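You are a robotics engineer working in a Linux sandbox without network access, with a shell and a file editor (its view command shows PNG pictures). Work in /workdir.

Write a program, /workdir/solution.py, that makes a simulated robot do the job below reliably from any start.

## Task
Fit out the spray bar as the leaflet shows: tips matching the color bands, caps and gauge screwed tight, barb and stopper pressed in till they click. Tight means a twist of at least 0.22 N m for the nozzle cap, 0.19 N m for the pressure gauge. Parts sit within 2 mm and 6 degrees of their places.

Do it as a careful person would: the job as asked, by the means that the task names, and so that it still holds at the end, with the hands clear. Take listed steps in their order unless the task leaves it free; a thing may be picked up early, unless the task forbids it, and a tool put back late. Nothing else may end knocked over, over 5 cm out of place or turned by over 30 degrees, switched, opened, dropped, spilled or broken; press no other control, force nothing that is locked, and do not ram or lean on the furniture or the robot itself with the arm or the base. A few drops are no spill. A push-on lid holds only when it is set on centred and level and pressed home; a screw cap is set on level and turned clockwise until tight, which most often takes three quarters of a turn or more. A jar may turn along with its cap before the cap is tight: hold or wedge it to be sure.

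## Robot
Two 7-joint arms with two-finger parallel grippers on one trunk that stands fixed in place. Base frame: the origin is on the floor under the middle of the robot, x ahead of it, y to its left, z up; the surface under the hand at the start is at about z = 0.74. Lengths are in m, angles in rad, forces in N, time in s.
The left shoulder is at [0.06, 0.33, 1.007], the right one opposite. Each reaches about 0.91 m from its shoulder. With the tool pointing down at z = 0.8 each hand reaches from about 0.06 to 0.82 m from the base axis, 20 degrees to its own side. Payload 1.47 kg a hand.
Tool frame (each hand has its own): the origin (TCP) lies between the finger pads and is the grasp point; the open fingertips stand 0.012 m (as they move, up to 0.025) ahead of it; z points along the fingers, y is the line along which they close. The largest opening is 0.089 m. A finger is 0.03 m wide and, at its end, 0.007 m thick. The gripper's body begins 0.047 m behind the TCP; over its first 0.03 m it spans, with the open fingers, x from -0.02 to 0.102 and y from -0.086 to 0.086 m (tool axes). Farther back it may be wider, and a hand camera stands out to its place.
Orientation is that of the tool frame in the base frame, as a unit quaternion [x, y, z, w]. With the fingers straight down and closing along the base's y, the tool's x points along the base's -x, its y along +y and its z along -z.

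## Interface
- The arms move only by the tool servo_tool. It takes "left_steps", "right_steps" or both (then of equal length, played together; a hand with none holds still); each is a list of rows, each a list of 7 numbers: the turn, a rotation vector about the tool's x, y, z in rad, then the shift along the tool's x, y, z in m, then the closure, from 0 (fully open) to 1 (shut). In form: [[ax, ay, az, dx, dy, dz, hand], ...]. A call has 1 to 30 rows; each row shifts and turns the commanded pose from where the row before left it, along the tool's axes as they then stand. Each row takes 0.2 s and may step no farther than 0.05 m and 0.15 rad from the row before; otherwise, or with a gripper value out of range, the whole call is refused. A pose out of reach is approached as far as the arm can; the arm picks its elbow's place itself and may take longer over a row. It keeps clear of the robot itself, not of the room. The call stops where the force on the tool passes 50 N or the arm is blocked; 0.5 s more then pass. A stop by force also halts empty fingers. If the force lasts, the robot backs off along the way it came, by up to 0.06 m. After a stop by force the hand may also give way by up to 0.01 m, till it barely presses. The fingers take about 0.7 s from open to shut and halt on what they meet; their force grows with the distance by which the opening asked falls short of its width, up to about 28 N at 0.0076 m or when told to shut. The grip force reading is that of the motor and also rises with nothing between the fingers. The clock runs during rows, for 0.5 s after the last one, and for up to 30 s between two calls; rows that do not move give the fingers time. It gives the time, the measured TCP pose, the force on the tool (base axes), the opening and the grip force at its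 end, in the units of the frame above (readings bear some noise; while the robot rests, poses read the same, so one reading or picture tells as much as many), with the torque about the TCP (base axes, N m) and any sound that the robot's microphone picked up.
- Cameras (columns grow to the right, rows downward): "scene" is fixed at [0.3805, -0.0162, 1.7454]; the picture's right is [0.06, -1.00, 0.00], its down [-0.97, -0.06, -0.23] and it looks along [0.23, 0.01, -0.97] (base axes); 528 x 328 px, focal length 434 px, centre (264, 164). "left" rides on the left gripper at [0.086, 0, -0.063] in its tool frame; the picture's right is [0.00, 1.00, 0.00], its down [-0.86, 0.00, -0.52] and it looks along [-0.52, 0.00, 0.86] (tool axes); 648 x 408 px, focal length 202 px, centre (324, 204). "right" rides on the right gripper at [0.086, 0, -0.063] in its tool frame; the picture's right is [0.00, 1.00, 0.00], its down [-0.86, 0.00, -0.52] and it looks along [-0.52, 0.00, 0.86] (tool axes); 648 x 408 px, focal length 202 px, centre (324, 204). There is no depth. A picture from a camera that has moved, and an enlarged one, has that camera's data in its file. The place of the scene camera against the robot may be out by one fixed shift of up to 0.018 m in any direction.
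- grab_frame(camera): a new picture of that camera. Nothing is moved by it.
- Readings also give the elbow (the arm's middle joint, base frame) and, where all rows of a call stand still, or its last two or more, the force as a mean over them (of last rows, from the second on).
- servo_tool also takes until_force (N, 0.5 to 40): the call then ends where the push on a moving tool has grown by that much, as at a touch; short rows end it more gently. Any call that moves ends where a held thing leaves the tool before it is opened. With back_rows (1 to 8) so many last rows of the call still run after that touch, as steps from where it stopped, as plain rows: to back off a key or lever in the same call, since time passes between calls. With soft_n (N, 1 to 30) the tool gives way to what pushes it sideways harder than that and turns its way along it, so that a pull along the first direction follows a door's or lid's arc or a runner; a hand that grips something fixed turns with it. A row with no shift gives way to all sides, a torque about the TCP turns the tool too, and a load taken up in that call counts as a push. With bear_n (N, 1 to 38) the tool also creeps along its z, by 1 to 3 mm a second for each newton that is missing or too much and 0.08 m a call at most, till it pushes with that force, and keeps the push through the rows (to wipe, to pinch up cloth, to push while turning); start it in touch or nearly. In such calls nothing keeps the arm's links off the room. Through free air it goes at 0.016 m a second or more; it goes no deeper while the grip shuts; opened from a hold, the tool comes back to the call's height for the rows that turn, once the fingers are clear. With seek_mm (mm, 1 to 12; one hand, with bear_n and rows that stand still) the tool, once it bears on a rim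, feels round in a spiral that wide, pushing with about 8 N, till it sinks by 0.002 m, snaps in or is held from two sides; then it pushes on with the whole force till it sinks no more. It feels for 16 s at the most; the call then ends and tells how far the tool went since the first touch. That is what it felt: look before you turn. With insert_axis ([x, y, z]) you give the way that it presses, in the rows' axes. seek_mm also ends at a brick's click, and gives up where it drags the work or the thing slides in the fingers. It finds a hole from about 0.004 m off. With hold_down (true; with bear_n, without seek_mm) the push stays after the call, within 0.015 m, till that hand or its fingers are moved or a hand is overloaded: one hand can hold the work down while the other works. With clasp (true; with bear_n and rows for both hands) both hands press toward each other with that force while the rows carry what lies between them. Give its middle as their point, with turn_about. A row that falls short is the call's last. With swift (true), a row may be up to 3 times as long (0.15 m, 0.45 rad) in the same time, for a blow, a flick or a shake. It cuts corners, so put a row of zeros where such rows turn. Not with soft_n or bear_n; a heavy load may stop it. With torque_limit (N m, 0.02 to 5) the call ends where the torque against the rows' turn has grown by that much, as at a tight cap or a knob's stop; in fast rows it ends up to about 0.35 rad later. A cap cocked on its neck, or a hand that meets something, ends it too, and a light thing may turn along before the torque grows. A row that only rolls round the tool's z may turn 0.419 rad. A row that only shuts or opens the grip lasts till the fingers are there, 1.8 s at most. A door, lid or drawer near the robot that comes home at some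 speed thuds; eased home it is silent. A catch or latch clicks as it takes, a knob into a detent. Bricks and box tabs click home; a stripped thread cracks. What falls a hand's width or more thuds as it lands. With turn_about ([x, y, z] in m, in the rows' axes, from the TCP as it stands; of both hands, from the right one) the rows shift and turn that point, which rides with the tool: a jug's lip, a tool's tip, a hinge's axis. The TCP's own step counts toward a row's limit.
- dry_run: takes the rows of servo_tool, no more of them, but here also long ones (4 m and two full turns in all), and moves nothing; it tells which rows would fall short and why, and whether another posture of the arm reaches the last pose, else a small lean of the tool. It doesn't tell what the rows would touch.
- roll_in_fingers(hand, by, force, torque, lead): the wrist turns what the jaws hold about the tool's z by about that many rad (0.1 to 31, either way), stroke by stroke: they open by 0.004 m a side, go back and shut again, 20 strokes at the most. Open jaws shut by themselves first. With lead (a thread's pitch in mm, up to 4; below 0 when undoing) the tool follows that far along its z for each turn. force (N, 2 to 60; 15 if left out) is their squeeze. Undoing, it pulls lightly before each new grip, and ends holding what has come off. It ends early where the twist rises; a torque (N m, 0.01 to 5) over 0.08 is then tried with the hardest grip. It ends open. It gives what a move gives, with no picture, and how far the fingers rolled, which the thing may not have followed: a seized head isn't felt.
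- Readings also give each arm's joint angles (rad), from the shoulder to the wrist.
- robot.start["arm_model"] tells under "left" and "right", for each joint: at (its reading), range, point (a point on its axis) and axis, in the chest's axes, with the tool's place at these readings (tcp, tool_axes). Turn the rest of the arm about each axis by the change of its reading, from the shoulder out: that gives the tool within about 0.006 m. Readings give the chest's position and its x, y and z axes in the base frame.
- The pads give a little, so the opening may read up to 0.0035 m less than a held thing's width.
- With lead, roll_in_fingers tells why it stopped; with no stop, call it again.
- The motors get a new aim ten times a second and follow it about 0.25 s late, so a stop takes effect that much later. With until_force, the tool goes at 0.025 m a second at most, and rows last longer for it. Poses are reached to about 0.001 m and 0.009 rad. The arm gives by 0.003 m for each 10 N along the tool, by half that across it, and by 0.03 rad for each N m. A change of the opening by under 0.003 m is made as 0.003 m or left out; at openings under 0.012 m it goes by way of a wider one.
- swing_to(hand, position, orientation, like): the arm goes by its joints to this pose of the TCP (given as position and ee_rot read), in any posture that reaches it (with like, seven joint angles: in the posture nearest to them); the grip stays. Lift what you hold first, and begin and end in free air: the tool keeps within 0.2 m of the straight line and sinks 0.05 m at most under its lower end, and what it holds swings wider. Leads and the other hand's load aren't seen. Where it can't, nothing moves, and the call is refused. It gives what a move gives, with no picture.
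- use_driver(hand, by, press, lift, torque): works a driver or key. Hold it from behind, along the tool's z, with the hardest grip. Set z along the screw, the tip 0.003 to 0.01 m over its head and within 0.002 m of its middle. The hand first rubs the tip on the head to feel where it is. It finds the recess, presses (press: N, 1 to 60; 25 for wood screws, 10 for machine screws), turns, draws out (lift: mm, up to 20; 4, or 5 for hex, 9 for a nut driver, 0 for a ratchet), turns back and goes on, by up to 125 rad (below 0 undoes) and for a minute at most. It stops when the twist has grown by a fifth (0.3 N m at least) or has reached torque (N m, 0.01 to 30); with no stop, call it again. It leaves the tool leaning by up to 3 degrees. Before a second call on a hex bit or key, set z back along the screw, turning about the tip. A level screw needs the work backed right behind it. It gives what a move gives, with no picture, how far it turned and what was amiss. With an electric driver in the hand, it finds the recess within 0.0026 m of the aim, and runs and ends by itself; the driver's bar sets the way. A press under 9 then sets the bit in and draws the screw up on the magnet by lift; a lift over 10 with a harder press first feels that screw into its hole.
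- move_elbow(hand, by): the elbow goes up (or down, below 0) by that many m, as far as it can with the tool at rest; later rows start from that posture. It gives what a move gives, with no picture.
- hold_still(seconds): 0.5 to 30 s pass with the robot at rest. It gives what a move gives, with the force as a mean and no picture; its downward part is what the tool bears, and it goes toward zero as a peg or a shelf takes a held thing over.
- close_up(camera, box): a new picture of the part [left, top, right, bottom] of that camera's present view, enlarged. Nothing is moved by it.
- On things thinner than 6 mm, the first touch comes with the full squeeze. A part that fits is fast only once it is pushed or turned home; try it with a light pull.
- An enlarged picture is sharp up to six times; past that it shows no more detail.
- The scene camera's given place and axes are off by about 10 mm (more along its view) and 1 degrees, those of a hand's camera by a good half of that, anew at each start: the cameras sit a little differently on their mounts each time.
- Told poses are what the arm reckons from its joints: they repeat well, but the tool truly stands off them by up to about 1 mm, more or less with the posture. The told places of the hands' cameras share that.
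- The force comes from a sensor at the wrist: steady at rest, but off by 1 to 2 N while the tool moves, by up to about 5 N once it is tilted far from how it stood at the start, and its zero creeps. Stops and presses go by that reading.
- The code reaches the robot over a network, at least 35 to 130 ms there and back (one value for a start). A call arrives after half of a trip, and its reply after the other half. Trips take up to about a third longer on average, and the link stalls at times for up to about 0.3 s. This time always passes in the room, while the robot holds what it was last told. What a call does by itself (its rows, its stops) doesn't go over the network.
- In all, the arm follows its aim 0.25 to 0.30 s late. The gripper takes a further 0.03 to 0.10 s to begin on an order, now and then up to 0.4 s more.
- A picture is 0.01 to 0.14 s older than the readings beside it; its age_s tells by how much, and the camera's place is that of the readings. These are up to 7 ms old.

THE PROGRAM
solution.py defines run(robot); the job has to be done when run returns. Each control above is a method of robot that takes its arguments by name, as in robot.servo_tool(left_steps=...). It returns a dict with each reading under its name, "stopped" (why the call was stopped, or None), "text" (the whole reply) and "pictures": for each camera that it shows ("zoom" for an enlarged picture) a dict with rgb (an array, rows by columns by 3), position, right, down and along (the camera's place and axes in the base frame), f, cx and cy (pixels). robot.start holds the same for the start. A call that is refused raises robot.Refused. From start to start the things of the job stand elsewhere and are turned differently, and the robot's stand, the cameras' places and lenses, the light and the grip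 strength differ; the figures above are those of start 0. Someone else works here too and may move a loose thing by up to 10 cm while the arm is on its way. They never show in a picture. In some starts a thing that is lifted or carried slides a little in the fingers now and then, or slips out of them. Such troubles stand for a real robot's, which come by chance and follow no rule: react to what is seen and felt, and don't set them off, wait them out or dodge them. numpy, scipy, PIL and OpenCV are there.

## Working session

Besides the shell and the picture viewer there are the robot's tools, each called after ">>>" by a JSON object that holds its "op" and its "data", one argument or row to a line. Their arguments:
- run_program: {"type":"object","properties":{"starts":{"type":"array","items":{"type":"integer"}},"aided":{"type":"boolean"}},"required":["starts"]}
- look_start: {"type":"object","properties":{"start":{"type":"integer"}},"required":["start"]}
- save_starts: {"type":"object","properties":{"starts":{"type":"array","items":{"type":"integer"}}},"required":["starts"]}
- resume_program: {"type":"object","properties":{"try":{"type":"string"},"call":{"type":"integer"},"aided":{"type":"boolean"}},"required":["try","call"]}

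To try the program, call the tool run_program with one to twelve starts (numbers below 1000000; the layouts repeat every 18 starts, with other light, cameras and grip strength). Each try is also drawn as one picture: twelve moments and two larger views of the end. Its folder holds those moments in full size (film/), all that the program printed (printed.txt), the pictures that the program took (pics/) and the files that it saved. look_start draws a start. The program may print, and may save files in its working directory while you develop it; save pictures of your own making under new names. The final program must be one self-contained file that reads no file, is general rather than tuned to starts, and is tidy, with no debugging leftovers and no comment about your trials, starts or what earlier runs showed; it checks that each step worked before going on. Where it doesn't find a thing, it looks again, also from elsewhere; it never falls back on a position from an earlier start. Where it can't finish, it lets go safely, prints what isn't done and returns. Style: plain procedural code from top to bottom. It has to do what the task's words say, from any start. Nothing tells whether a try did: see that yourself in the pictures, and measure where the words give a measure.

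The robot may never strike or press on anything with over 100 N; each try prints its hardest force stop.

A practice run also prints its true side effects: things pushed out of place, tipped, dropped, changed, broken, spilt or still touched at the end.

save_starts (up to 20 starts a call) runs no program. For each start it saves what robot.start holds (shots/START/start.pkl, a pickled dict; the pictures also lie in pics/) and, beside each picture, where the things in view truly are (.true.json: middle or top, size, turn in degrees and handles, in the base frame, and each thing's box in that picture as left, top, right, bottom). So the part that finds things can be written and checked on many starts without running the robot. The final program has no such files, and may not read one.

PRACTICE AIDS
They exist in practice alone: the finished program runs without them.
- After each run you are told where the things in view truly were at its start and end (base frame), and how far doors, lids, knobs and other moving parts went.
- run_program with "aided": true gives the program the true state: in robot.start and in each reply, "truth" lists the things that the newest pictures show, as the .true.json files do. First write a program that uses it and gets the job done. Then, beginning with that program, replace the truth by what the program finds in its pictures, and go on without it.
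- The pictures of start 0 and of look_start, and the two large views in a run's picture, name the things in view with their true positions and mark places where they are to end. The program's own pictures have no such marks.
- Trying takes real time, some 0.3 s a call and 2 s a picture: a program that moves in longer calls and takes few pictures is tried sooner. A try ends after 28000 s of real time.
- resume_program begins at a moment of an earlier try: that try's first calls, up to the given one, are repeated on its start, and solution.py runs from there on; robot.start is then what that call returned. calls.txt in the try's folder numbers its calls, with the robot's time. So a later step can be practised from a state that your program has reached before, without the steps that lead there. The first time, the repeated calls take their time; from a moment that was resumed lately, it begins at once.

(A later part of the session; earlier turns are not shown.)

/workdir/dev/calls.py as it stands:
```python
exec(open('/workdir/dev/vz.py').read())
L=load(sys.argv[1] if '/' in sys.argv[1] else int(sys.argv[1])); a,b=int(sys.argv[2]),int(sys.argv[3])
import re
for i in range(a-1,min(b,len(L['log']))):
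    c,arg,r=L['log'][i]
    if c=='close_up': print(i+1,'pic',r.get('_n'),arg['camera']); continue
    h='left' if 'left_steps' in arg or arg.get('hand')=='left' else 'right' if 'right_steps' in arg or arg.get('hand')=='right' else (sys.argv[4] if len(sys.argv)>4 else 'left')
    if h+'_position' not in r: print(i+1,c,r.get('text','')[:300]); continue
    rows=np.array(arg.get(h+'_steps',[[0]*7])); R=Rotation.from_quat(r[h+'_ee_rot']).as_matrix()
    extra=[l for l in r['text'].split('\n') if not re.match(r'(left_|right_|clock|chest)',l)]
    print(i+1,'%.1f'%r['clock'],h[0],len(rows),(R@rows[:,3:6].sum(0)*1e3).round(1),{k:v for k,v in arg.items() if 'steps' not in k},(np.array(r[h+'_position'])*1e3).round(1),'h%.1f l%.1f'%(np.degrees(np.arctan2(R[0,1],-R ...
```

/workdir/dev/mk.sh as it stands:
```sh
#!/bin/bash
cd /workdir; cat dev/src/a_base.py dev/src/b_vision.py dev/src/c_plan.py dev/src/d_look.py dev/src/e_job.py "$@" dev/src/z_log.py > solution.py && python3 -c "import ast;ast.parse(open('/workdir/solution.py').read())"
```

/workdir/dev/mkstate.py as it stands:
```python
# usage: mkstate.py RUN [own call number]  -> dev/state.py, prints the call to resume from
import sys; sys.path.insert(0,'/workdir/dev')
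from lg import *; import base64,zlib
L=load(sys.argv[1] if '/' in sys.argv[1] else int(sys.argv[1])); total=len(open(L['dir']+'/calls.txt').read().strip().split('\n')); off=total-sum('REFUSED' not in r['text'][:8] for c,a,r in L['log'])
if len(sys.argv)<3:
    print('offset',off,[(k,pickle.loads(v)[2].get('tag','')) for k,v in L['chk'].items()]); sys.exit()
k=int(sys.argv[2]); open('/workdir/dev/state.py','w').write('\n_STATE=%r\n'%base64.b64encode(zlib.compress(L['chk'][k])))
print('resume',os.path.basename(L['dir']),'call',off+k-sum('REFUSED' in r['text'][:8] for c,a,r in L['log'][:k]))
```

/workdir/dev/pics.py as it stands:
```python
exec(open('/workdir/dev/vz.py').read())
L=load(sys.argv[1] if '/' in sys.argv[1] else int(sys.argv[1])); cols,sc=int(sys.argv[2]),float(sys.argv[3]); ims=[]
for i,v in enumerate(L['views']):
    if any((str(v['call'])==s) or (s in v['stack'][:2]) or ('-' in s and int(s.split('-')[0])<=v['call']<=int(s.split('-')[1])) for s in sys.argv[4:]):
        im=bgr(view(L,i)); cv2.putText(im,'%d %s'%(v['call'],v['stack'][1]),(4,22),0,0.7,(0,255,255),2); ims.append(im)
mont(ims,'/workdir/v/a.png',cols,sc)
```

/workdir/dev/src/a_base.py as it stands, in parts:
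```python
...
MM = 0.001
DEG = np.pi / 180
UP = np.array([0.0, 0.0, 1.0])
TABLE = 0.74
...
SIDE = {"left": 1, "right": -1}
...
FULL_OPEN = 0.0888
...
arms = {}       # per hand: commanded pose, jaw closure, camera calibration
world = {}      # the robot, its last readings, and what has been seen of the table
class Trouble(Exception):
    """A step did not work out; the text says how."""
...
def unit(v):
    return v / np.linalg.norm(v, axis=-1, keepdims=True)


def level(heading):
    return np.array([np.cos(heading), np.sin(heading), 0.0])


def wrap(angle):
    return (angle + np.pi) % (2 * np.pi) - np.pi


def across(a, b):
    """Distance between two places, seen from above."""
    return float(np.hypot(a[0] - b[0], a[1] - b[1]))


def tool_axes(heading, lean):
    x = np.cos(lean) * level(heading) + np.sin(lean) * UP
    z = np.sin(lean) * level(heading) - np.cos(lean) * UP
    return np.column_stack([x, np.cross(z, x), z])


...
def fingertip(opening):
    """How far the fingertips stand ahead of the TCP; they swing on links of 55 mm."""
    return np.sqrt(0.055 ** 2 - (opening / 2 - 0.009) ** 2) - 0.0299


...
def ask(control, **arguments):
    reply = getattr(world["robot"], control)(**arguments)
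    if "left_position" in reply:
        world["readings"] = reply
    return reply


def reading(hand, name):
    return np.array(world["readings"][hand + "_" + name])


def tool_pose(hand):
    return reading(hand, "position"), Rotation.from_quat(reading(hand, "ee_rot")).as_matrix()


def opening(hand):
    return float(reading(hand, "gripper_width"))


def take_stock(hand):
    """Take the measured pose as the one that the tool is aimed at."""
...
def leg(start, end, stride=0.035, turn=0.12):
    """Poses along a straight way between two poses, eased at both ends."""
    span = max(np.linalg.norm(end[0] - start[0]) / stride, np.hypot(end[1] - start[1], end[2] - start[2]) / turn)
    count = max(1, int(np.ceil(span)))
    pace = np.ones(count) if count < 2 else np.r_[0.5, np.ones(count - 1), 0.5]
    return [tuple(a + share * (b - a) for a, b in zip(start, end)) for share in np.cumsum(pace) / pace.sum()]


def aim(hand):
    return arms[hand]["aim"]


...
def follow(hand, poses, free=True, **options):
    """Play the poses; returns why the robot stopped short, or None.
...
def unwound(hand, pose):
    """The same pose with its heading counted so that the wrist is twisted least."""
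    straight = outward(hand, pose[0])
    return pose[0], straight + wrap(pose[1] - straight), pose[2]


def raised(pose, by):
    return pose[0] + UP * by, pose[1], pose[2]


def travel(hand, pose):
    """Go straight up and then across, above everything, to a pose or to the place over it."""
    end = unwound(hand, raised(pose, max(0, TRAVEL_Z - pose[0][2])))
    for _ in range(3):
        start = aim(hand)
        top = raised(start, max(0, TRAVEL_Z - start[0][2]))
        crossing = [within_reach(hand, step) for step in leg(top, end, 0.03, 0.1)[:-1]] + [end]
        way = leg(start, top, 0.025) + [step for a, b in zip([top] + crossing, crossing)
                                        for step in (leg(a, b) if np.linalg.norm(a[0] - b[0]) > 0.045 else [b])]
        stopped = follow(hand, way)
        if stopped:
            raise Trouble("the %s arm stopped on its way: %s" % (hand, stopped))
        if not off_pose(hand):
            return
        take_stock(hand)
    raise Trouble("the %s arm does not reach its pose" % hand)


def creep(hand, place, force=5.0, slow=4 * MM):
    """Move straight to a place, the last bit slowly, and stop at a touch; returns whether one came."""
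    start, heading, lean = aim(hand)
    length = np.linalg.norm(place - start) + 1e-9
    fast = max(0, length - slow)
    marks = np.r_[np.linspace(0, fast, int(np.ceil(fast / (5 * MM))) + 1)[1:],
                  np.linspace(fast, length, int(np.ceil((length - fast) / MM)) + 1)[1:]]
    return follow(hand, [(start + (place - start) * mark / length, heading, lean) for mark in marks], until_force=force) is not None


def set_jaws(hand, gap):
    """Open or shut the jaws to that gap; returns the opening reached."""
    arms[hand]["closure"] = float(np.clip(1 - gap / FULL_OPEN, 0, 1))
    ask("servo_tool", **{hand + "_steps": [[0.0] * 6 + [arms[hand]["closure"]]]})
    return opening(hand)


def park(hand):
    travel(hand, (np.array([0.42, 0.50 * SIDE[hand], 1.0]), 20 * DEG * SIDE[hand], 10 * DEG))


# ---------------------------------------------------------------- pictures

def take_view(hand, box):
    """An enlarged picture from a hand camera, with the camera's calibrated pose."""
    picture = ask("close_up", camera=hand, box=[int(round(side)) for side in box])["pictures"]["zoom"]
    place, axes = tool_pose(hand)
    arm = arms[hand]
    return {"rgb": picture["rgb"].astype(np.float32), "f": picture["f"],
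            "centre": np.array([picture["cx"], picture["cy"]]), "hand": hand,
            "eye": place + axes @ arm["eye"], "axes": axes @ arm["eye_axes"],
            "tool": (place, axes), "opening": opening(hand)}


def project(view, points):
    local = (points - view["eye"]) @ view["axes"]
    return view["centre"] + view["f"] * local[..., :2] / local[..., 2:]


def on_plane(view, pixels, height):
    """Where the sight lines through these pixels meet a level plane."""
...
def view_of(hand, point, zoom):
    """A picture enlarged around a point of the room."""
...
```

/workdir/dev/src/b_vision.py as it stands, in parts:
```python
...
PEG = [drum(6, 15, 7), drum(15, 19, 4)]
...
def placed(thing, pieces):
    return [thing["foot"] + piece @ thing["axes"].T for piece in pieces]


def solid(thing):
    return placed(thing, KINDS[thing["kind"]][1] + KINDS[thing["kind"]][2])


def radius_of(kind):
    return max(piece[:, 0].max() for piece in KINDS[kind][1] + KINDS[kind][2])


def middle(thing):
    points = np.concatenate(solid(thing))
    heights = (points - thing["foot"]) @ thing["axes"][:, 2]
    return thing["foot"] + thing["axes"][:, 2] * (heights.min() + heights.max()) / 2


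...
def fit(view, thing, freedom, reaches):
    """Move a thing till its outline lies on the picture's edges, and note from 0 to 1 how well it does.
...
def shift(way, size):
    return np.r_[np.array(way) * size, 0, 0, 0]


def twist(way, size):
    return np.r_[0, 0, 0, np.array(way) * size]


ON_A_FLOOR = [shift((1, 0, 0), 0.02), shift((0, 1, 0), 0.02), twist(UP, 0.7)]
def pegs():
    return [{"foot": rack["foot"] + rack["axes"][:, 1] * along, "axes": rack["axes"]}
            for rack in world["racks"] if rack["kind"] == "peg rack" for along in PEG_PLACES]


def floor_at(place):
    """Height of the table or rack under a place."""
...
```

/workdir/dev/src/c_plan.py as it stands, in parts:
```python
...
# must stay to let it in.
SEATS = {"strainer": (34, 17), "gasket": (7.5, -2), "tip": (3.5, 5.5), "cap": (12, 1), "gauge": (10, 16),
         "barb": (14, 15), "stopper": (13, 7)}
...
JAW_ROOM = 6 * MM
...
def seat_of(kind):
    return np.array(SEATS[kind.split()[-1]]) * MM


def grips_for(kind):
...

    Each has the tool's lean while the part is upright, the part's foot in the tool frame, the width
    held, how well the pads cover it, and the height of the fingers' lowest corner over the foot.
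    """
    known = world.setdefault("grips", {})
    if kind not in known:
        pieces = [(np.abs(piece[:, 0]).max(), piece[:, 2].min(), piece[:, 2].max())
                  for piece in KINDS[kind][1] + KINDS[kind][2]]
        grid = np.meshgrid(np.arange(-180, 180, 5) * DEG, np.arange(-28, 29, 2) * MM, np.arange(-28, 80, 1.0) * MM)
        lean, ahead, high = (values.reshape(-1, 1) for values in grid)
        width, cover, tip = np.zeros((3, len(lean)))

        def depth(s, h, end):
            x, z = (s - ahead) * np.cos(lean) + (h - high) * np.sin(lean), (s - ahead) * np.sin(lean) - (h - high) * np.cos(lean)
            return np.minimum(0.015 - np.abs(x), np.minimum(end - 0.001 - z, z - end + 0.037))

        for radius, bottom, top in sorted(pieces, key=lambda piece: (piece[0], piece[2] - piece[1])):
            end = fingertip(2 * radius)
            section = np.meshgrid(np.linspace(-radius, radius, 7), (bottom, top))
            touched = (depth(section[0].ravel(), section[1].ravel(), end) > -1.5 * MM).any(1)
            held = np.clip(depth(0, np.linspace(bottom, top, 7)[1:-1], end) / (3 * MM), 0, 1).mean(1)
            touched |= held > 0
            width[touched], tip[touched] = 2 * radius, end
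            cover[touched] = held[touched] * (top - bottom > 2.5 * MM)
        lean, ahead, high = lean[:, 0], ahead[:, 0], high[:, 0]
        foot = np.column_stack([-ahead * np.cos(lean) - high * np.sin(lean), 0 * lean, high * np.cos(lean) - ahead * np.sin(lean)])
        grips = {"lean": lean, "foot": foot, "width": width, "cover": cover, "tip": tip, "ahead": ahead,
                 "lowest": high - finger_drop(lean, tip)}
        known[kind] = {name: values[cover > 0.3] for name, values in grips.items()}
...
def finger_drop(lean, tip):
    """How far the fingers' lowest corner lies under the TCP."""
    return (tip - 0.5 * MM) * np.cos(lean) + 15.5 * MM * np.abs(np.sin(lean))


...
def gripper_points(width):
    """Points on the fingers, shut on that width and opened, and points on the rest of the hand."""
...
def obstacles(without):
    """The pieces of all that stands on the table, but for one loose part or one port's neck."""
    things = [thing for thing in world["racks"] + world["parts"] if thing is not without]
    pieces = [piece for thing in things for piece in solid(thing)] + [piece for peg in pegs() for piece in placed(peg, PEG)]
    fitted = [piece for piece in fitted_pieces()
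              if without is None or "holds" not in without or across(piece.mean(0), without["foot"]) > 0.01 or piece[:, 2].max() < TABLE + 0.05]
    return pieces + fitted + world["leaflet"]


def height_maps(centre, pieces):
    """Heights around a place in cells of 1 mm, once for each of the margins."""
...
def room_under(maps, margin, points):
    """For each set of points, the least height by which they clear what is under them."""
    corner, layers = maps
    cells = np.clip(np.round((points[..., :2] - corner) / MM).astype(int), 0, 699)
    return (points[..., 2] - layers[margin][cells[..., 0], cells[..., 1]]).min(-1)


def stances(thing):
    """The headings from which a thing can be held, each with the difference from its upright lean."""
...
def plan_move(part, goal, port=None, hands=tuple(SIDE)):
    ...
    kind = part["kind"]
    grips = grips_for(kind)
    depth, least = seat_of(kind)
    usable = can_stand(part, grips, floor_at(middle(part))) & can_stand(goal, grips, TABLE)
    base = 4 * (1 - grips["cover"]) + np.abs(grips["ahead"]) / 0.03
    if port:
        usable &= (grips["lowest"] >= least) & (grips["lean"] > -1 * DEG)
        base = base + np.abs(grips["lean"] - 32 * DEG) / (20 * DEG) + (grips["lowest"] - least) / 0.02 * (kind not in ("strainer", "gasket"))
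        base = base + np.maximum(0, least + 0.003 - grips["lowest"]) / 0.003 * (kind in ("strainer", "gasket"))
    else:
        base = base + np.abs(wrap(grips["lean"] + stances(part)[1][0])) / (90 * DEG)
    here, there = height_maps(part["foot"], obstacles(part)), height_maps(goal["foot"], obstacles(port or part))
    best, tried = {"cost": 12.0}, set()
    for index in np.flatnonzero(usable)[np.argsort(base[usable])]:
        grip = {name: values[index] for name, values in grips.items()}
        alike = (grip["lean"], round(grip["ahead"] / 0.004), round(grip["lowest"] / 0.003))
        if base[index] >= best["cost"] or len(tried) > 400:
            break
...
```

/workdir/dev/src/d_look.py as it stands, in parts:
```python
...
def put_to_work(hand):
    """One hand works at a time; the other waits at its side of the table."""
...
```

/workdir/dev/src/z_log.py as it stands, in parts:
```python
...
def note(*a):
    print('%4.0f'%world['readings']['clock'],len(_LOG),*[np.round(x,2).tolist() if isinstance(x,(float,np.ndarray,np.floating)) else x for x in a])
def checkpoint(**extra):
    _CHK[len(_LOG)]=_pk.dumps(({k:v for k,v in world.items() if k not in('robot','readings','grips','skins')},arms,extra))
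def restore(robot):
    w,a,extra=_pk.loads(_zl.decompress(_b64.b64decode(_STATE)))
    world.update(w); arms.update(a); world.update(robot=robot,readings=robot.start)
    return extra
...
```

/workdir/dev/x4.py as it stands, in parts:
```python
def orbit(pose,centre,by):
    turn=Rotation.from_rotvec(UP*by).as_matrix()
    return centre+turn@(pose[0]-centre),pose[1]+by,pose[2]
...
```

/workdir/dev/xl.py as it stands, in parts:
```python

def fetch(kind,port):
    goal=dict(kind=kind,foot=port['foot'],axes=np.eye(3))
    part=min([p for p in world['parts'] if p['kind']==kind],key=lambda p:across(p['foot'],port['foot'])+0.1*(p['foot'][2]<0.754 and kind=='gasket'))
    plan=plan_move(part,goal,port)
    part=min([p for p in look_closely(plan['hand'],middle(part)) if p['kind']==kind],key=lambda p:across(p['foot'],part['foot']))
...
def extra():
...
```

```bash
cd /workdir; python3 - <<'E'
p='dev/src/a_base.py'; s=open(p).read()
a=s.index('def creep('); b=s.index('def park(')
s=s[:a]+'''def creep(hand, place, force=5.0, slow=4 * MM):
    """Move straight to a place, the last bit slowly, and stop at a touch; returns whether one came."""
    start, (_, heading, lean) = arms[hand]["place"], aim(hand)
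    length = np.linalg.norm(place - start) + 1e-9
    way, fast = (place - start) / length, max(0, length - slow)
    marks = np.r_[np.linspace(0, fast, int(np.ceil(fast / (5 * MM))) + 1)[1:],
                  np.linspace(fast, length, int(np.ceil((length - fast) / MM)) + 1)[1:]]
    stopped = follow(hand, [(start + way * mark, heading, lean) for mark in marks], free=force < 6, until_force=force)
    if stopped:
        reached = start + way * ((tool_pose(hand)[0] - start) @ way)
        arms[hand].update(place=reached, axes=tool_axes(heading, lean), aim=(reached, heading, lean))
    return bool(stopped)


def lower_to(hand, height, force=5.0, slow=4 * MM):
    return creep(hand, np.r_[aim(hand)[0][:2], height], force, slow)


def glide(hand, *poses, stride=0.01):
    """Move through some poses in free air."""
    stopped = follow(hand, [step for a, b in zip((aim(hand),) + poses, poses) for step in leg(a, b, stride)])
    if stopped:
        raise Trouble("the %s arm stopped on its way: %s" % (hand, stopped))


def settle(hand, pose, within=0.4 * MM, tries=4):
    """Go to a pose close by, and nudge the tool till it reads that near it."""
    place, heading, lean = pose
    for attempt in range(tries):
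        nudge = 0.25 * DEG * np.array([np.cos(2.4 * attempt), np.sin(2.4 * attempt)]) * (attempt > 0)
        glide(hand, (place, heading + nudge[0], lean + nudge[1]))
        miss = place - tool_pose(hand)[0]
        if np.hypot(*miss[:2]) < within * (1 + attempt / tries) and abs(miss[2]) < 2.5 * within:
            return


def set_jaws(hand, gap):
    """Open or shut the jaws to that gap; returns the opening reached."""
    arms[hand]["closure"] = float(np.clip(1 - gap / FULL_OPEN, 0, 1))
    ask("servo_tool", **{hand + "_steps": [[0.0] * 6 + [arms[hand]["closure"]]]})
    return opening(hand)


'''+s[b:]
s=s.replace('''def travel(hand, pose):''','''def orbit(pose, centre, by):
    """The pose turned about an upright line."""
    return centre + Rotation.from_rotvec(UP * by).apply(pose[0] - centre), pose[1] + by, pose[2]


def travel(hand, pose):''')
open(p,'w').write(s)

p='dev/src/c_plan.py'; s=open(p).read()
s=s.replace('''SEATS = {"strainer": (34, 17), "gasket": (7.5, -2), "tip": (3.5, 5.5), "cap": (12, 1), "gauge": (10, 16),''','''SEATS = {"strainer": (33.3, 17), "gasket": (6.7, -1), "tip": (2.7, 5.5), "cap": (12.5, 1), "gauge": (10, 16),''')
s=s.replace('''np.arange(-28, 80, 1.0) * MM)
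        lean, ahead, high = (values.reshape(-1, 1) for values in grid)
        width, cover, tip = np.zeros((3, len(lean)))
''','''np.arange(-45.5, 50) * MM)
        lean, ahead, lowest = (values.reshape(-1, 1) for values in grid)
        high = lowest + finger_drop(lean, fingertip(2 * radius_of(kind)))
        width, cover, tip = np.zeros((3, len(lean)))
''')
s=s.replace('''held = np.clip(depth(0, np.linspace(bottom, top, 7)[1:-1], end) / (3 * MM), 0, 1).mean(1)''','''held = np.clip(depth(0, np.linspace(bottom, top, 7)[1:-1], end) / min(3 * MM, 0.3 * (top - bottom) + 1e-9), 0, 1).mean(1)''')
s=s.replace('''    return (tip - 0.5 * MM) * np.cos(lean) + 15.5 * MM * np.abs(np.sin(lean))''','''    return (tip - 0.5 * MM) * np.cos(lean) + 15.5 * MM * np.abs(np.sin(lean))''')
s=s.replace('''    pieces = [piece for thing in things for piece in solid(thing)] + [piece for peg in pegs() for piece in placed(peg, PEG)]
''','''    pieces = [piece for thing in things for piece in solid(thing)]
    pieces += [piece for peg in pegs() if without is None or across(peg["foot"], without["foot"]) > 3 * MM for piece in placed(peg, PEG)]
''')
s=s.replace('''        base = base + np.maximum(0, least + 0.003 - grips["lowest"]) / 0.003 * (kind in ("strainer", "gasket"))
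''','''        base = base + np.maximum(0, least + 0.003 - grips["lowest"]) / 0.003 * (kind == "strainer")
''')
open(p,'w').write(s)
E
cat > dev/src/e_job.py <<'E'


# ---------------------------------------------------------------- taking and placing

def in_the_hand(hand):
    """The held part's pose in the room."""
    (place, axes), held = tool_pose(hand), arms[hand]["held"]
    return {"kind": held["kind"], "foot": place + axes @ held["foot"], "axes": axes @ held["axes"]}


def against_the_hand(hand, part):
    """A part's pose in the tool frame."""
    place, axes = tool_pose(hand)
    return {"kind": part["kind"], "foot": (part["foot"] - place) @ axes, "axes": axes.T @ part["axes"]}


def holding(hand):
    held = arms[hand]["held"]
    return held is not None and held["width"] - 2.5 * MM < opening(hand) < held["width"] + 4 * MM


def in_the_clear(pose, width):
    """The pose, raised as far as need be for the hand to clear everything."""
    points = pose[0] + np.concatenate(gripper_points(width)) @ tool_axes(*pose[1:]).T
    return raised(pose, max(0.0, 4 * MM - room_under(height_maps(pose[0], obstacles(None)), 1, points)))


def come_down(hand, pose):
    """Travel to a pose in free air, the last part straight down and ready for a touch."""
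    travel(hand, pose)
    if lower_to(hand, pose[0][2], slow=0):
        raise Trouble("the %s hand met something on its way down" % hand)


def pick_up(part, plan):
    """Grip a part as planned and lift it."""
    hand, grip, kind = plan["hand"], plan["grip"], part["kind"]
    put_to_work(hand)
    arms[hand]["closure"] = 1 - (grip["width"] + JAW_ROOM) / FULL_OPEN
    pick = unwound(hand, plan["pick"])
    corner = pick[0][2] - finger_drop(pick[2], grip["tip"])
    come_down(hand, raised(pick, max(0.02, TABLE + 0.052 - corner)))
    seen = fit(view_of(hand, middle(part), 3.5 if radius_of(kind) > 0.012 else 5), part, ON_A_FLOOR, (4, 2, 1, 0.6))
    note("hover", kind, (middle(seen) - middle(part)) / MM, seen["match"])
    if seen["match"] < 0.3 or across(middle(seen), middle(part)) > 6 * MM:
        raise Trouble("the %s is not where it was seen" % kind)
    turn = wrap(stances(seen)[0][0] - stances(part)[0][0])
    pick = orbit((pick[0] + seen["foot"] - part["foot"], *pick[1:]), seen["foot"], turn)
    settle(hand, raised(pick, aim(hand)[0][2] - pick[0][2]), 0.8 * MM, 2)
    on_the_floor = corner < floor_at(middle(part)) + MM and kind == "gasket"
    touched = lower_to(hand, pick[0][2] - 4 * MM * on_the_floor, 4.0, 4 * MM + 4 * MM * on_the_floor)
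    note("down", touched, (tool_pose(hand)[0] - pick[0]) / MM, reading(hand, "wrist_force"))
    if touched and tool_pose(hand)[0][2] > pick[0][2] + 2 * MM:
        raise Trouble("the fingers met something beside the " + kind)
    if not touched:
        settle(hand, pick, 0.7 * MM, 3)
    width = set_jaws(hand, grip["width"] - 3.5 * MM if kind == "gasket" else 0)
    note("shut", width / MM, reading(hand, "grasp_force"), reading(hand, "wrist_force"))
    if not grip["width"] - 2.5 * MM < width < grip["width"] + 2.5 * MM:
        raise Trouble("the jaws did not shut on the " + kind)
    held = against_the_hand(hand, seen)
    axis = unit(held["axes"][:, 2] * (1, 0, 1))
    arms[hand]["held"] = {"kind": kind, "width": width, "foot": held["foot"] * (1, 0, 1),
                          "axes": np.column_stack([np.cross((0, 1, 0), axis), (0, 1, 0), axis])}
    world["parts"] = [other for other in world["parts"] if other is not part]
    glide(hand, raised(aim(hand), 0.02), stride=0.005)


def see_held(hand):
    """Measure how the part lies in the fingers; its height and tilt change only if it has clearly slid."""
    part, (_, heading, _) = in_the_hand(hand), aim(hand)
    size = radius_of(part["kind"])
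    view = view_of(hand, middle(part), 2.5 if size > 0.02 else 3.5 if size > 0.01 else 5)
    sideways = level(heading + np.pi / 2)
    flat = [shift(level(heading), 0.004), shift(sideways, 0.002)]
    still = fit(view, part, flat, (3, 1.5, 0.8, 0.4))
    slid = fit(view, part, flat + [shift(UP, 0.005), twist(sideways, 8 * DEG)], (5, 3, 1.5, 0.8, 0.4))
    tilt = (slid["axes"][:, 2] - part["axes"][:, 2]) @ level(heading)
    note("held", part["kind"], (still["foot"] - part["foot"]) @ tool_axes(heading, 0) / MM, still["match"], "slid", (slid["foot"] - part["foot"]) @ tool_axes(heading, 0) * (1, 1, -1) / MM, np.degrees(tilt), slid["match"], opening(hand) / MM)
    clearly = abs(slid["foot"][2] - part["foot"][2]) > 2.5 * MM or abs(tilt) > 3 * DEG
    seen = slid if clearly and slid["match"] > still["match"] + 0.05 else still
    if not holding(hand):
        raise Trouble("the %s has slipped out" % part["kind"])
    arms[hand]["held"].update(against_the_hand(hand, seen))


def see_port(hand, port):
    """The middle of a port's rim as this hand sees it from where it stands."""
    view = view_of(hand, port["foot"], 6)
    seen = fit(view, port, ON_A_FLOOR[:2], (3, 1.5, 0.8, 0.4))
    note("port", port["kind"], (seen["foot"] - port["foot"]) / MM, seen["match"])
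    return seen["foot"]


def upright_over(hand, foot, heading):
    """The tool pose that holds the part upright with its foot at that place."""
    held = arms[hand]["held"]
    lean = np.arctan2(held["axes"][0, 2], -held["axes"][2, 2])
    return foot - tool_axes(heading, lean) @ held["foot"], heading, lean


def present(hand, port, heading):
    """Hold the part next to its port, measure both from the one pose, and bring it over the port."""
    kind = arms[hand]["held"]["kind"]
    over = UP * (0.022 if kind == "cap" else 0.008)
    beside = upright_over(hand, port["foot"] + over - level(heading) * (radius_of(kind) + 0.017), heading)
    come_down(hand, in_the_clear(beside, round(opening(hand), 3)))
    see_held(hand)
    port["foot"] = see_port(hand, port)
    pose = upright_over(hand, port["foot"] + over, aim(hand)[1])
    glide(hand, raised(pose, max(0, aim(hand)[0][2] - pose[0][2])))
    settle(hand, pose)


def depth_in(hand, port):
    return port["foot"][2] - in_the_hand(hand)["foot"][2]


def push_down(hand, port, depth, force):
    """Lower the held part to that depth under the rim, or till the push has grown by that force."""
    way = depth - depth_in(hand, port) + force / 1500
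    return lower_to(hand, aim(hand)[0][2] - way, force, min(way, force / 1500 + 0.005))


def let_go(hand):
    set_jaws(hand, opening(hand) + JAW_ROOM)
    arms[hand]["held"] = None
    glide(hand, raised(aim(hand), 0.03), stride=0.008)
E
cat > dev/x5.py <<'E'

def run(robot):
    e=restore(robot); hand=e['plan']['hand']
    for h in SIDE: take_stock(h); arms[h]['held']=None
    let_go(hand)
    P=world['ports']
    for kind in ('strainer','gasket','green tip','cap'): P[2]['holds'].append(dict(kind=kind,foot=P[2]['foot']-UP*seat_of(kind)[0],axes=np.eye(3)))
    world['parts']=[p for p in world['parts'] if p['foot'][2]>0.73]
    note([(p['kind'],(p['foot']*1000).round().tolist()) for p in world['parts'] if p['kind'] in('gauge','barb','stopper')])
    port=P[1]
    plan,_=fetch('gauge',port); hand=plan['hand']
    present(hand,port,plan['put'][1])
    def say(tag):
        F,T=reading(hand,'wrist_force'),reading(hand,'wrist_torque'); p=tool_pose(hand)
        note(tag,(in_the_hand(hand)['foot']-port['foot'])/MM,np.degrees(np.arctan2(p[1][0,1],-p[1][1,1])),F,T[2],extra()[:60])
    checkpoint(plan=plan,tag='gauge over')
    push_down(hand,port,0.016,5); say('touch'); view_of(hand,port['foot'],2.5)
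    start=aim(hand); centre=in_the_hand(hand)['foot']; hi,lo=plan['stroke']; off=start[1]-plan['put'][1]; hi+=off; lo+=off
    follow(hand,[raised(start,-0.0025)],free=False); say('load')
    for stroke in range(9):
        a=aim(hand); span=a[1]-lo
        s=follow(hand,[raised(orbit(a,centre,-t),-t*0.00024) for t in np.linspace(0,span,int(span/0.08)+2)[1:]],free=False,torque_limit=0.12); say('turn')
        if s: break
        z=tool_pose(hand)[0][2]; set_jaws(hand,0.06); b=orbit(start,centre,hi-start[1]); b=raised(b,z-b[0][2])
        follow(hand,[orbit(b,centre,-t) for t in np.linspace(hi-lo,0,16)]); set_jaws(hand,0); say('back')
    for k in range(10):
        follow(hand,[orbit(aim(hand),centre,-1.5*DEG)]*3,free=False); say('step')
        if reading(hand,'wrist_torque')[2]>0.32: break
    let_go(hand); port['holds'].append(dict(kind='gauge',foot=port['foot']-UP*0.010,axes=np.eye(3)))
    for kind,port in (('barb',P[0]),('stopper',P[6])):
        checkpoint(tag=kind)
        plan,_=fetch(kind,port); hand=plan['hand']
        present(hand,port,plan['put'][1]); checkpoint(plan=plan,tag=kind+' over')
        for f in (4,10,20,30,38):
            push_down(hand,port,0.018,f); say('push %d'%f); note([k for k in world['readings'] if not k.startswith(('left','right','chest'))])
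        view_of(hand,port['foot'],3)
        let_go(hand); view_of(hand,port['foot'],3)
E
python3 dev/mkstate.py 14; python3 dev/mkstate.py 14 17; dev/mk.sh dev/state.py dev/xl.py dev/x5.py
```

```text
offset 200 [(17, '')]
resume 014_start0 call 217
```

>>> {"op": "resume_program", "data": {
  "try": "014_start0",
  "call": 217
}}

```text
start 0: the program ran to its end; ended at 514 s after 72 calls; force stops 0; side effects: none; picture: runs/015_start0/film.png
truly, at the start (base frame, m): tip strainer middle [0.646, 0.282, 0.753], turned 162.0 degrees; tip gasket middle [0.59, 0.32, 0.757], turned -90.0 degrees; green spray tip middle [0.619, 0.116, 0.75], turned -31.0 degrees; tip strainer middle [0.475, 0.124, 0.753], turned 178.0 degrees; tip gasket middle [0.59, 0.27, 0.757], turned -90.0 degrees; yellow spray tip middle [0.655, -0.155, 0.75], turned -9.0 degrees; tip strainer middle [0.589, -0.012, 0.753], turned 110.0 degrees; tip gasket middle [0.59, 0.22, 0.757], turned -90.0 degrees; blue spray tip middle [0.609, -0.277, 0.75], turned -86.0 degrees; tip strainer middle [0.393, 0.159, 0.753], turned 21.0 degrees; tip gasket middle [0.59, 0.17, 0.757], turned -90.0 degrees; red spray tip middle [0.551, 0.058, 0.75], turned 166.0 degrees; nozzle cap middle [0.575, -0.066, 0.749], turned -137.0 degrees; nozzle cap middle [0.66, 0.033, 0.749], turned -124.0 degrees; nozzle cap middle [0.74, -0.181, 0.749], turned -105.0 degrees; nozzle cap middle [0.414, -0.31, 0.749], turned 156.0 degrees
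truly, at the end (base frame, m): tip strainer middle [0.646, 0.282, 0.753], turned 162.0 degrees; tip gasket middle [0.59, 0.32, 0.757], turned -90.0 degrees; tip strainer middle [0.475, 0.124, 0.753], turned 178.0 degrees; tip gasket middle [0.59, 0.27, 0.757], turned -90.0 degrees; yellow spray tip middle [0.655, -0.155, 0.75], turned -9.0 degrees; tip gasket middle [0.59, 0.22, 0.757], turned -90.0 degrees; blue spray tip middle [0.609, -0.277, 0.75], turned -86.0 degrees; tip strainer middle [0.393, 0.159, 0.753], turned 21.0 degrees; red spray tip middle [0.551, 0.058, 0.75], turned 166.0 degrees; nozzle cap middle [0.7, 0.09, 0.816], turned -75.0 degrees; nozzle cap middle [0.66, 0.033, 0.749], turned -124.0 degrees; nozzle cap middle [0.74, -0.181, 0.749], turned -105.0 degrees; nozzle cap middle [0.414, -0.31, 0.749], turned 156.0 degrees; hose barb middle [0.664, -0.058, 0.752], turned 15.0 degrees; flush stopper middle [0.349, -0.138, 0.752], turned -61.0 degrees; pressure gauge middle [0.7, 0.165, 0.812], turned -39.0 degrees
ge port [1.32, 0.66, 0.0] 0.89
 384 22 touch [0.79, 0.32, -7.0] -10.05 [-0.1, 0.2, 0.6] 0.05 stopped in row 5 (left hand): the force on the tool changed 
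 384 24 load [0.87, 0.31, -7.0] -10.05 [1.4, -0.1, 3.0] 0.0 
 388 25 turn [0.67, -0.32, -7.0] -69.47 [-0.8, -0.2, 4.3] 0.07 
 395 28 back [0.3, 1.1, -6.5] 50.36 [-4.7, 3.7, 1.8] 0.01 
 401 29 turn [0.61, -0.29, -6.8] -69.69 [1.9, 1.5, 2.6] 0.09 
 408 32 back [-0.74, 0.14, -8.9] 50.62 [-4.6, 2.4, 1.1] -0.04 
 414 33 turn [-0.14, 1.18, -8.8] -69.79 [0.9, 3.3, 0.0] 0.06 
 421 36 back [-0.98, -0.25, -10.3] 50.23 [-5.3, 2.9, 3.0] -0.01 
 427 37 turn [-0.17, 1.89, -10.8] -69.79 [0.3, 3.1, 0.6] 0.08 
 434 40 back [-1.27, -0.5, -13.8] 50.2 [-4.6, 2.0, 1.1] -0.08 
 440 41 turn [-0.25, 1.91, -13.9] -69.75 [-1.3, 4.8, 0.3] 0.06 
 447 44 back [-1.77, -1.1, -16.7] 50.2 [-4.5, 2.0, 1.1] -0.08 
 453 45 turn [-0.19, 2.74, -16.91] -69.68 [-0.7, 3.5, 0.6] 0.06 
 459 48 back [-1.8, -1.16, -19.4] 50.19 [-5.3, 1.9, 2.9] -0.06 
 465 49 turn [-0.6, 3.02, -19.51] -69.72 [-2.5, 3.5, 1.5] 0.07 
 472 52 back [-1.82, -0.84, -23.1] 50.3 [-4.4, 1.6, 1.2] -0.06 
 478 53 turn [-0.38, 2.85, -23.0] -69.54 [0.2, 3.8, 0.1] 0.05 
 485 56 back [-1.37, -0.67, -26.9] 50.33 [-1.6, 2.5, 0.6] -0.06 
 491 57 turn [-0.28, 2.21, -27.01] -69.72 [0.9, 4.0, 0.1] 0.08 
 499 60 back [-1.47, -0.57, -30.4] 50.27 [-1.6, 2.5, 0.7] -0.05 
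 500 61 step [-1.47, -0.49, -30.4] 48.84 [-2.6, 2.4, 0.0] 0.0 
 501 62 step [-1.6, -0.52, -30.4] 47.37 [-3.1, 1.7, -0.5] 0.03 
 502 63 step [-1.61, -0.4, -30.4] 45.73 [-3.2, 1.9, -0.4] 0.03 
 504 64 step [-1.72, -0.36, -30.4] 44.48 [-2.9, 2.3, -0.6] 0.02 
 505 65 step [-1.7, -0.44, -30.4] 42.92 [-3.2, 2.9, -0.4] 0.01 
 506 66 step [-1.8, -0.38, -30.5] 41.15 [-3.4, 2.5, 0.0] 0.0 
 507 67 step [-1.9, -0.4, -30.5] 39.72 [-3.5, 2.3, -0.3] 0.01 
 508 68 step [-1.97, -0.44, -30.5] 38.34 [-6.6, 2.8, 0.2] 0.01 
 510 69 step [-2.06, -0.33, -30.5] 36.85 [-5.8, 2.1, 0.8] 0.03 
 511 70 step [-1.97, -0.28, -30.5] 35.24 [-5.6, 2.4, 0.3] 0.01 
Traceback (most recent call last):
  File "solution.py", line 1305, in run
    try: _run(robot)
         ~~~~^^^^^^^
  File "solution.py", line 1262, in run
    plan,_=fetch(kind,port); hand=plan['hand']
           ~~~~~^^^^^^^^^^^
  File "solution.py", line 1218, in fetch
    part=min([p for p in look_closely(plan['hand'],middle(part)) if p['kind']==kind],key=lambda p:across(p['foot'],part['foot']))
                                      ~~~~^^^^^^^^
TypeError: 'NoneType' object is not subscriptable
```

```bash
cd /workdir; head -9 runs/015_start0/printed.txt | cut -c1-250; python3 dev/calls.py 15 19 36 | sed 's/\(left\|right\) joints allow.*of: //' | cut -c1-170; python3 dev/pics.py 15 3 0.9 1-80
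```

```text
 344 2 [('gauge', [459.0, 10.0, 740.0]), ('barb', [651.0, -31.0, 756.0]), ('stopper', [356.0, -154.0, 752.0])]
 356 5 PLAN gauge [459.2, 13.73, 740.0] left 0.18 [-40.0, 30.0, -10.0, 30.0] [50.0, -70.0] 16.5 0.0
 362 8 hover gauge [-0.02, -0.04, 0.0] 0.77
 366 10 down False [-0.28, 0.21, 0.78] [-0.8, 0.4, 0.4]
 368 12 shut 50.2 27.6 [-0.6, 0.4, 0.2]
 377 16 held gauge [0.41, -0.28, 0.0] 0.4 slid [0.94, -0.3, 1.87] -0.35 0.41 49.5
 377 17 port gauge port [1.32, 0.66, 0.0] 0.89
 384 22 touch [0.79, 0.32, -7.0] -10.05 [-0.1, 0.2, 0.6] 0.05 stopped in row 5 (left hand): the force on the tool changed 
 384 24 load [0.87, 0.31, -7.0] -10.05 [1.4, -0.1, 3.0] 0.0 
19 380.2 l 1 [ 0.   0.1 -0.3] {} [697.9 165.1 852.7] h-10.1 l29.9 F [-0.4, 0.1, -0.9] Tz 0.0 w49.5 27.8 [3.84, -3.665]
20 381.1 l 1 [ 0.2 -0.2 -0.2] {} [698.1 163.9 852.1] h-10.0 l29.9 F [-0.4, 0.4, -1.0] Tz -0.01 w49.5 27.4 [3.84, -3.665]
21 381.9 l 1 [0.1 0.3 0.1] {} [698.3 164.8 851.7] h-10.1 l29.9 F [-0.7, 0.1, -1.0] Tz 0.01 w49.5 28.1 [3.84, -3.665]
22 383.6 l 13 [  0.1  -0.  -26.5] {'until_force': 5} [699.2 164.7 837.3] h-10.0 l29.9 F [-0.1, 0.2, 0.6] Tz 0.05 w49.5 27.3 [3.84, -3.665] stopped in row 5 (left hand): t
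23 pic 4 left
24 384.5 l 1 [ 0.   0.  -2.5] {} [699.2 164.7 837.3] h-10.0 l30.0 F [1.4, -0.1, 3.0] Tz 0.0 w49.5 27.9 [4.014, -3.665]
25 387.9 l 14 [ 1.4  1.2 -0.2] {'torque_limit': 0.12} [699.3 165.  837.3] h-69.5 l29.9 F [-0.8, -0.2, 4.3] Tz 0.07 w49.5 27.9 [2.443, -4.712]
26 389.8 l 1 [0. 0. 0.] {} [699.2 164.9 837.1] h-69.5 l29.9 F [-0.4, 0.1, 0.2] Tz 0.04 w60.4 0.1 [2.443, -4.712]
27 393.7 l 16 [ 3.6 -0.8  2.8] {} [700.2 163.4 838.7] h50.1 l29.9 F [-0.2, -0.2, 0.0] Tz 0.01 w60.4 0.1 [4.712, -2.269]
28 395.2 l 1 [0. 0. 0.] {} [699.5 165.  837.8] h50.4 l29.6 F [-4.7, 3.7, 1.8] Tz 0.01 w49.2 28.1 [4.712, -2.269]
29 401.3 l 27 [ 2.9  2.7 -1.1] {'torque_limit': 0.12} [699.4 165.  837.5] h-69.7 l29.8 F [1.9, 1.5, 2.6] Tz 0.09 w49.2 27.6 [2.443, -4.712]
30 402.3 l 1 [0. 0. 0.] {} [698.8 165.4 835.1] h-69.7 l29.9 F [-0.2, 0.2, 0.0] Tz 0.02 w60.1 0.0 [2.443, -4.712]
31 406.2 l 16 [ 3.6 -0.8  0.7] {} [699.9 163.  835.4] h50.3 l29.8 F [-0.5, 0.3, -0.1] Tz -0.04 w60.1 0.0 [4.712, -2.269]
32 407.9 l 1 [0. 0. 0.] {} [698.5 164.1 835.4] h50.6 l29.5 F [-4.6, 2.4, 1.1] Tz -0.04 w49.5 27.7 [4.712, -2.269]
33 414.4 l 27 [3.  2.5 0.4] {'torque_limit': 0.12} [698.7 166.4 835.5] h-69.8 l29.7 F [0.9, 3.3, 0.0] Tz 0.06 w49.5 27.7 [2.443, -4.712]
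34 415.4 l 1 [0. 0. 0.] {} [697.7 165.1 835.6] h-69.8 l29.7 F [-0.8, 0.1, 0.4] Tz 0.06 w60.1 0.0 [2.443, -4.712]
35 419.4 l 16 [ 3.6 -0.8 -1.5] {} [698.4 161.9 833.1] h50.3 l29.7 F [-0.5, 0.1, 0.3] Tz -0.04 w60.1 0.0 [4.712, -2.269]
36 421.2 l 1 [0. 0. 0.] {} [698.2 163.7 834. ] h50.2 l29.6 F [-5.3, 2.9, 3.0] Tz -0.01 w49.5 27.6 [4.712, -2.269]
```

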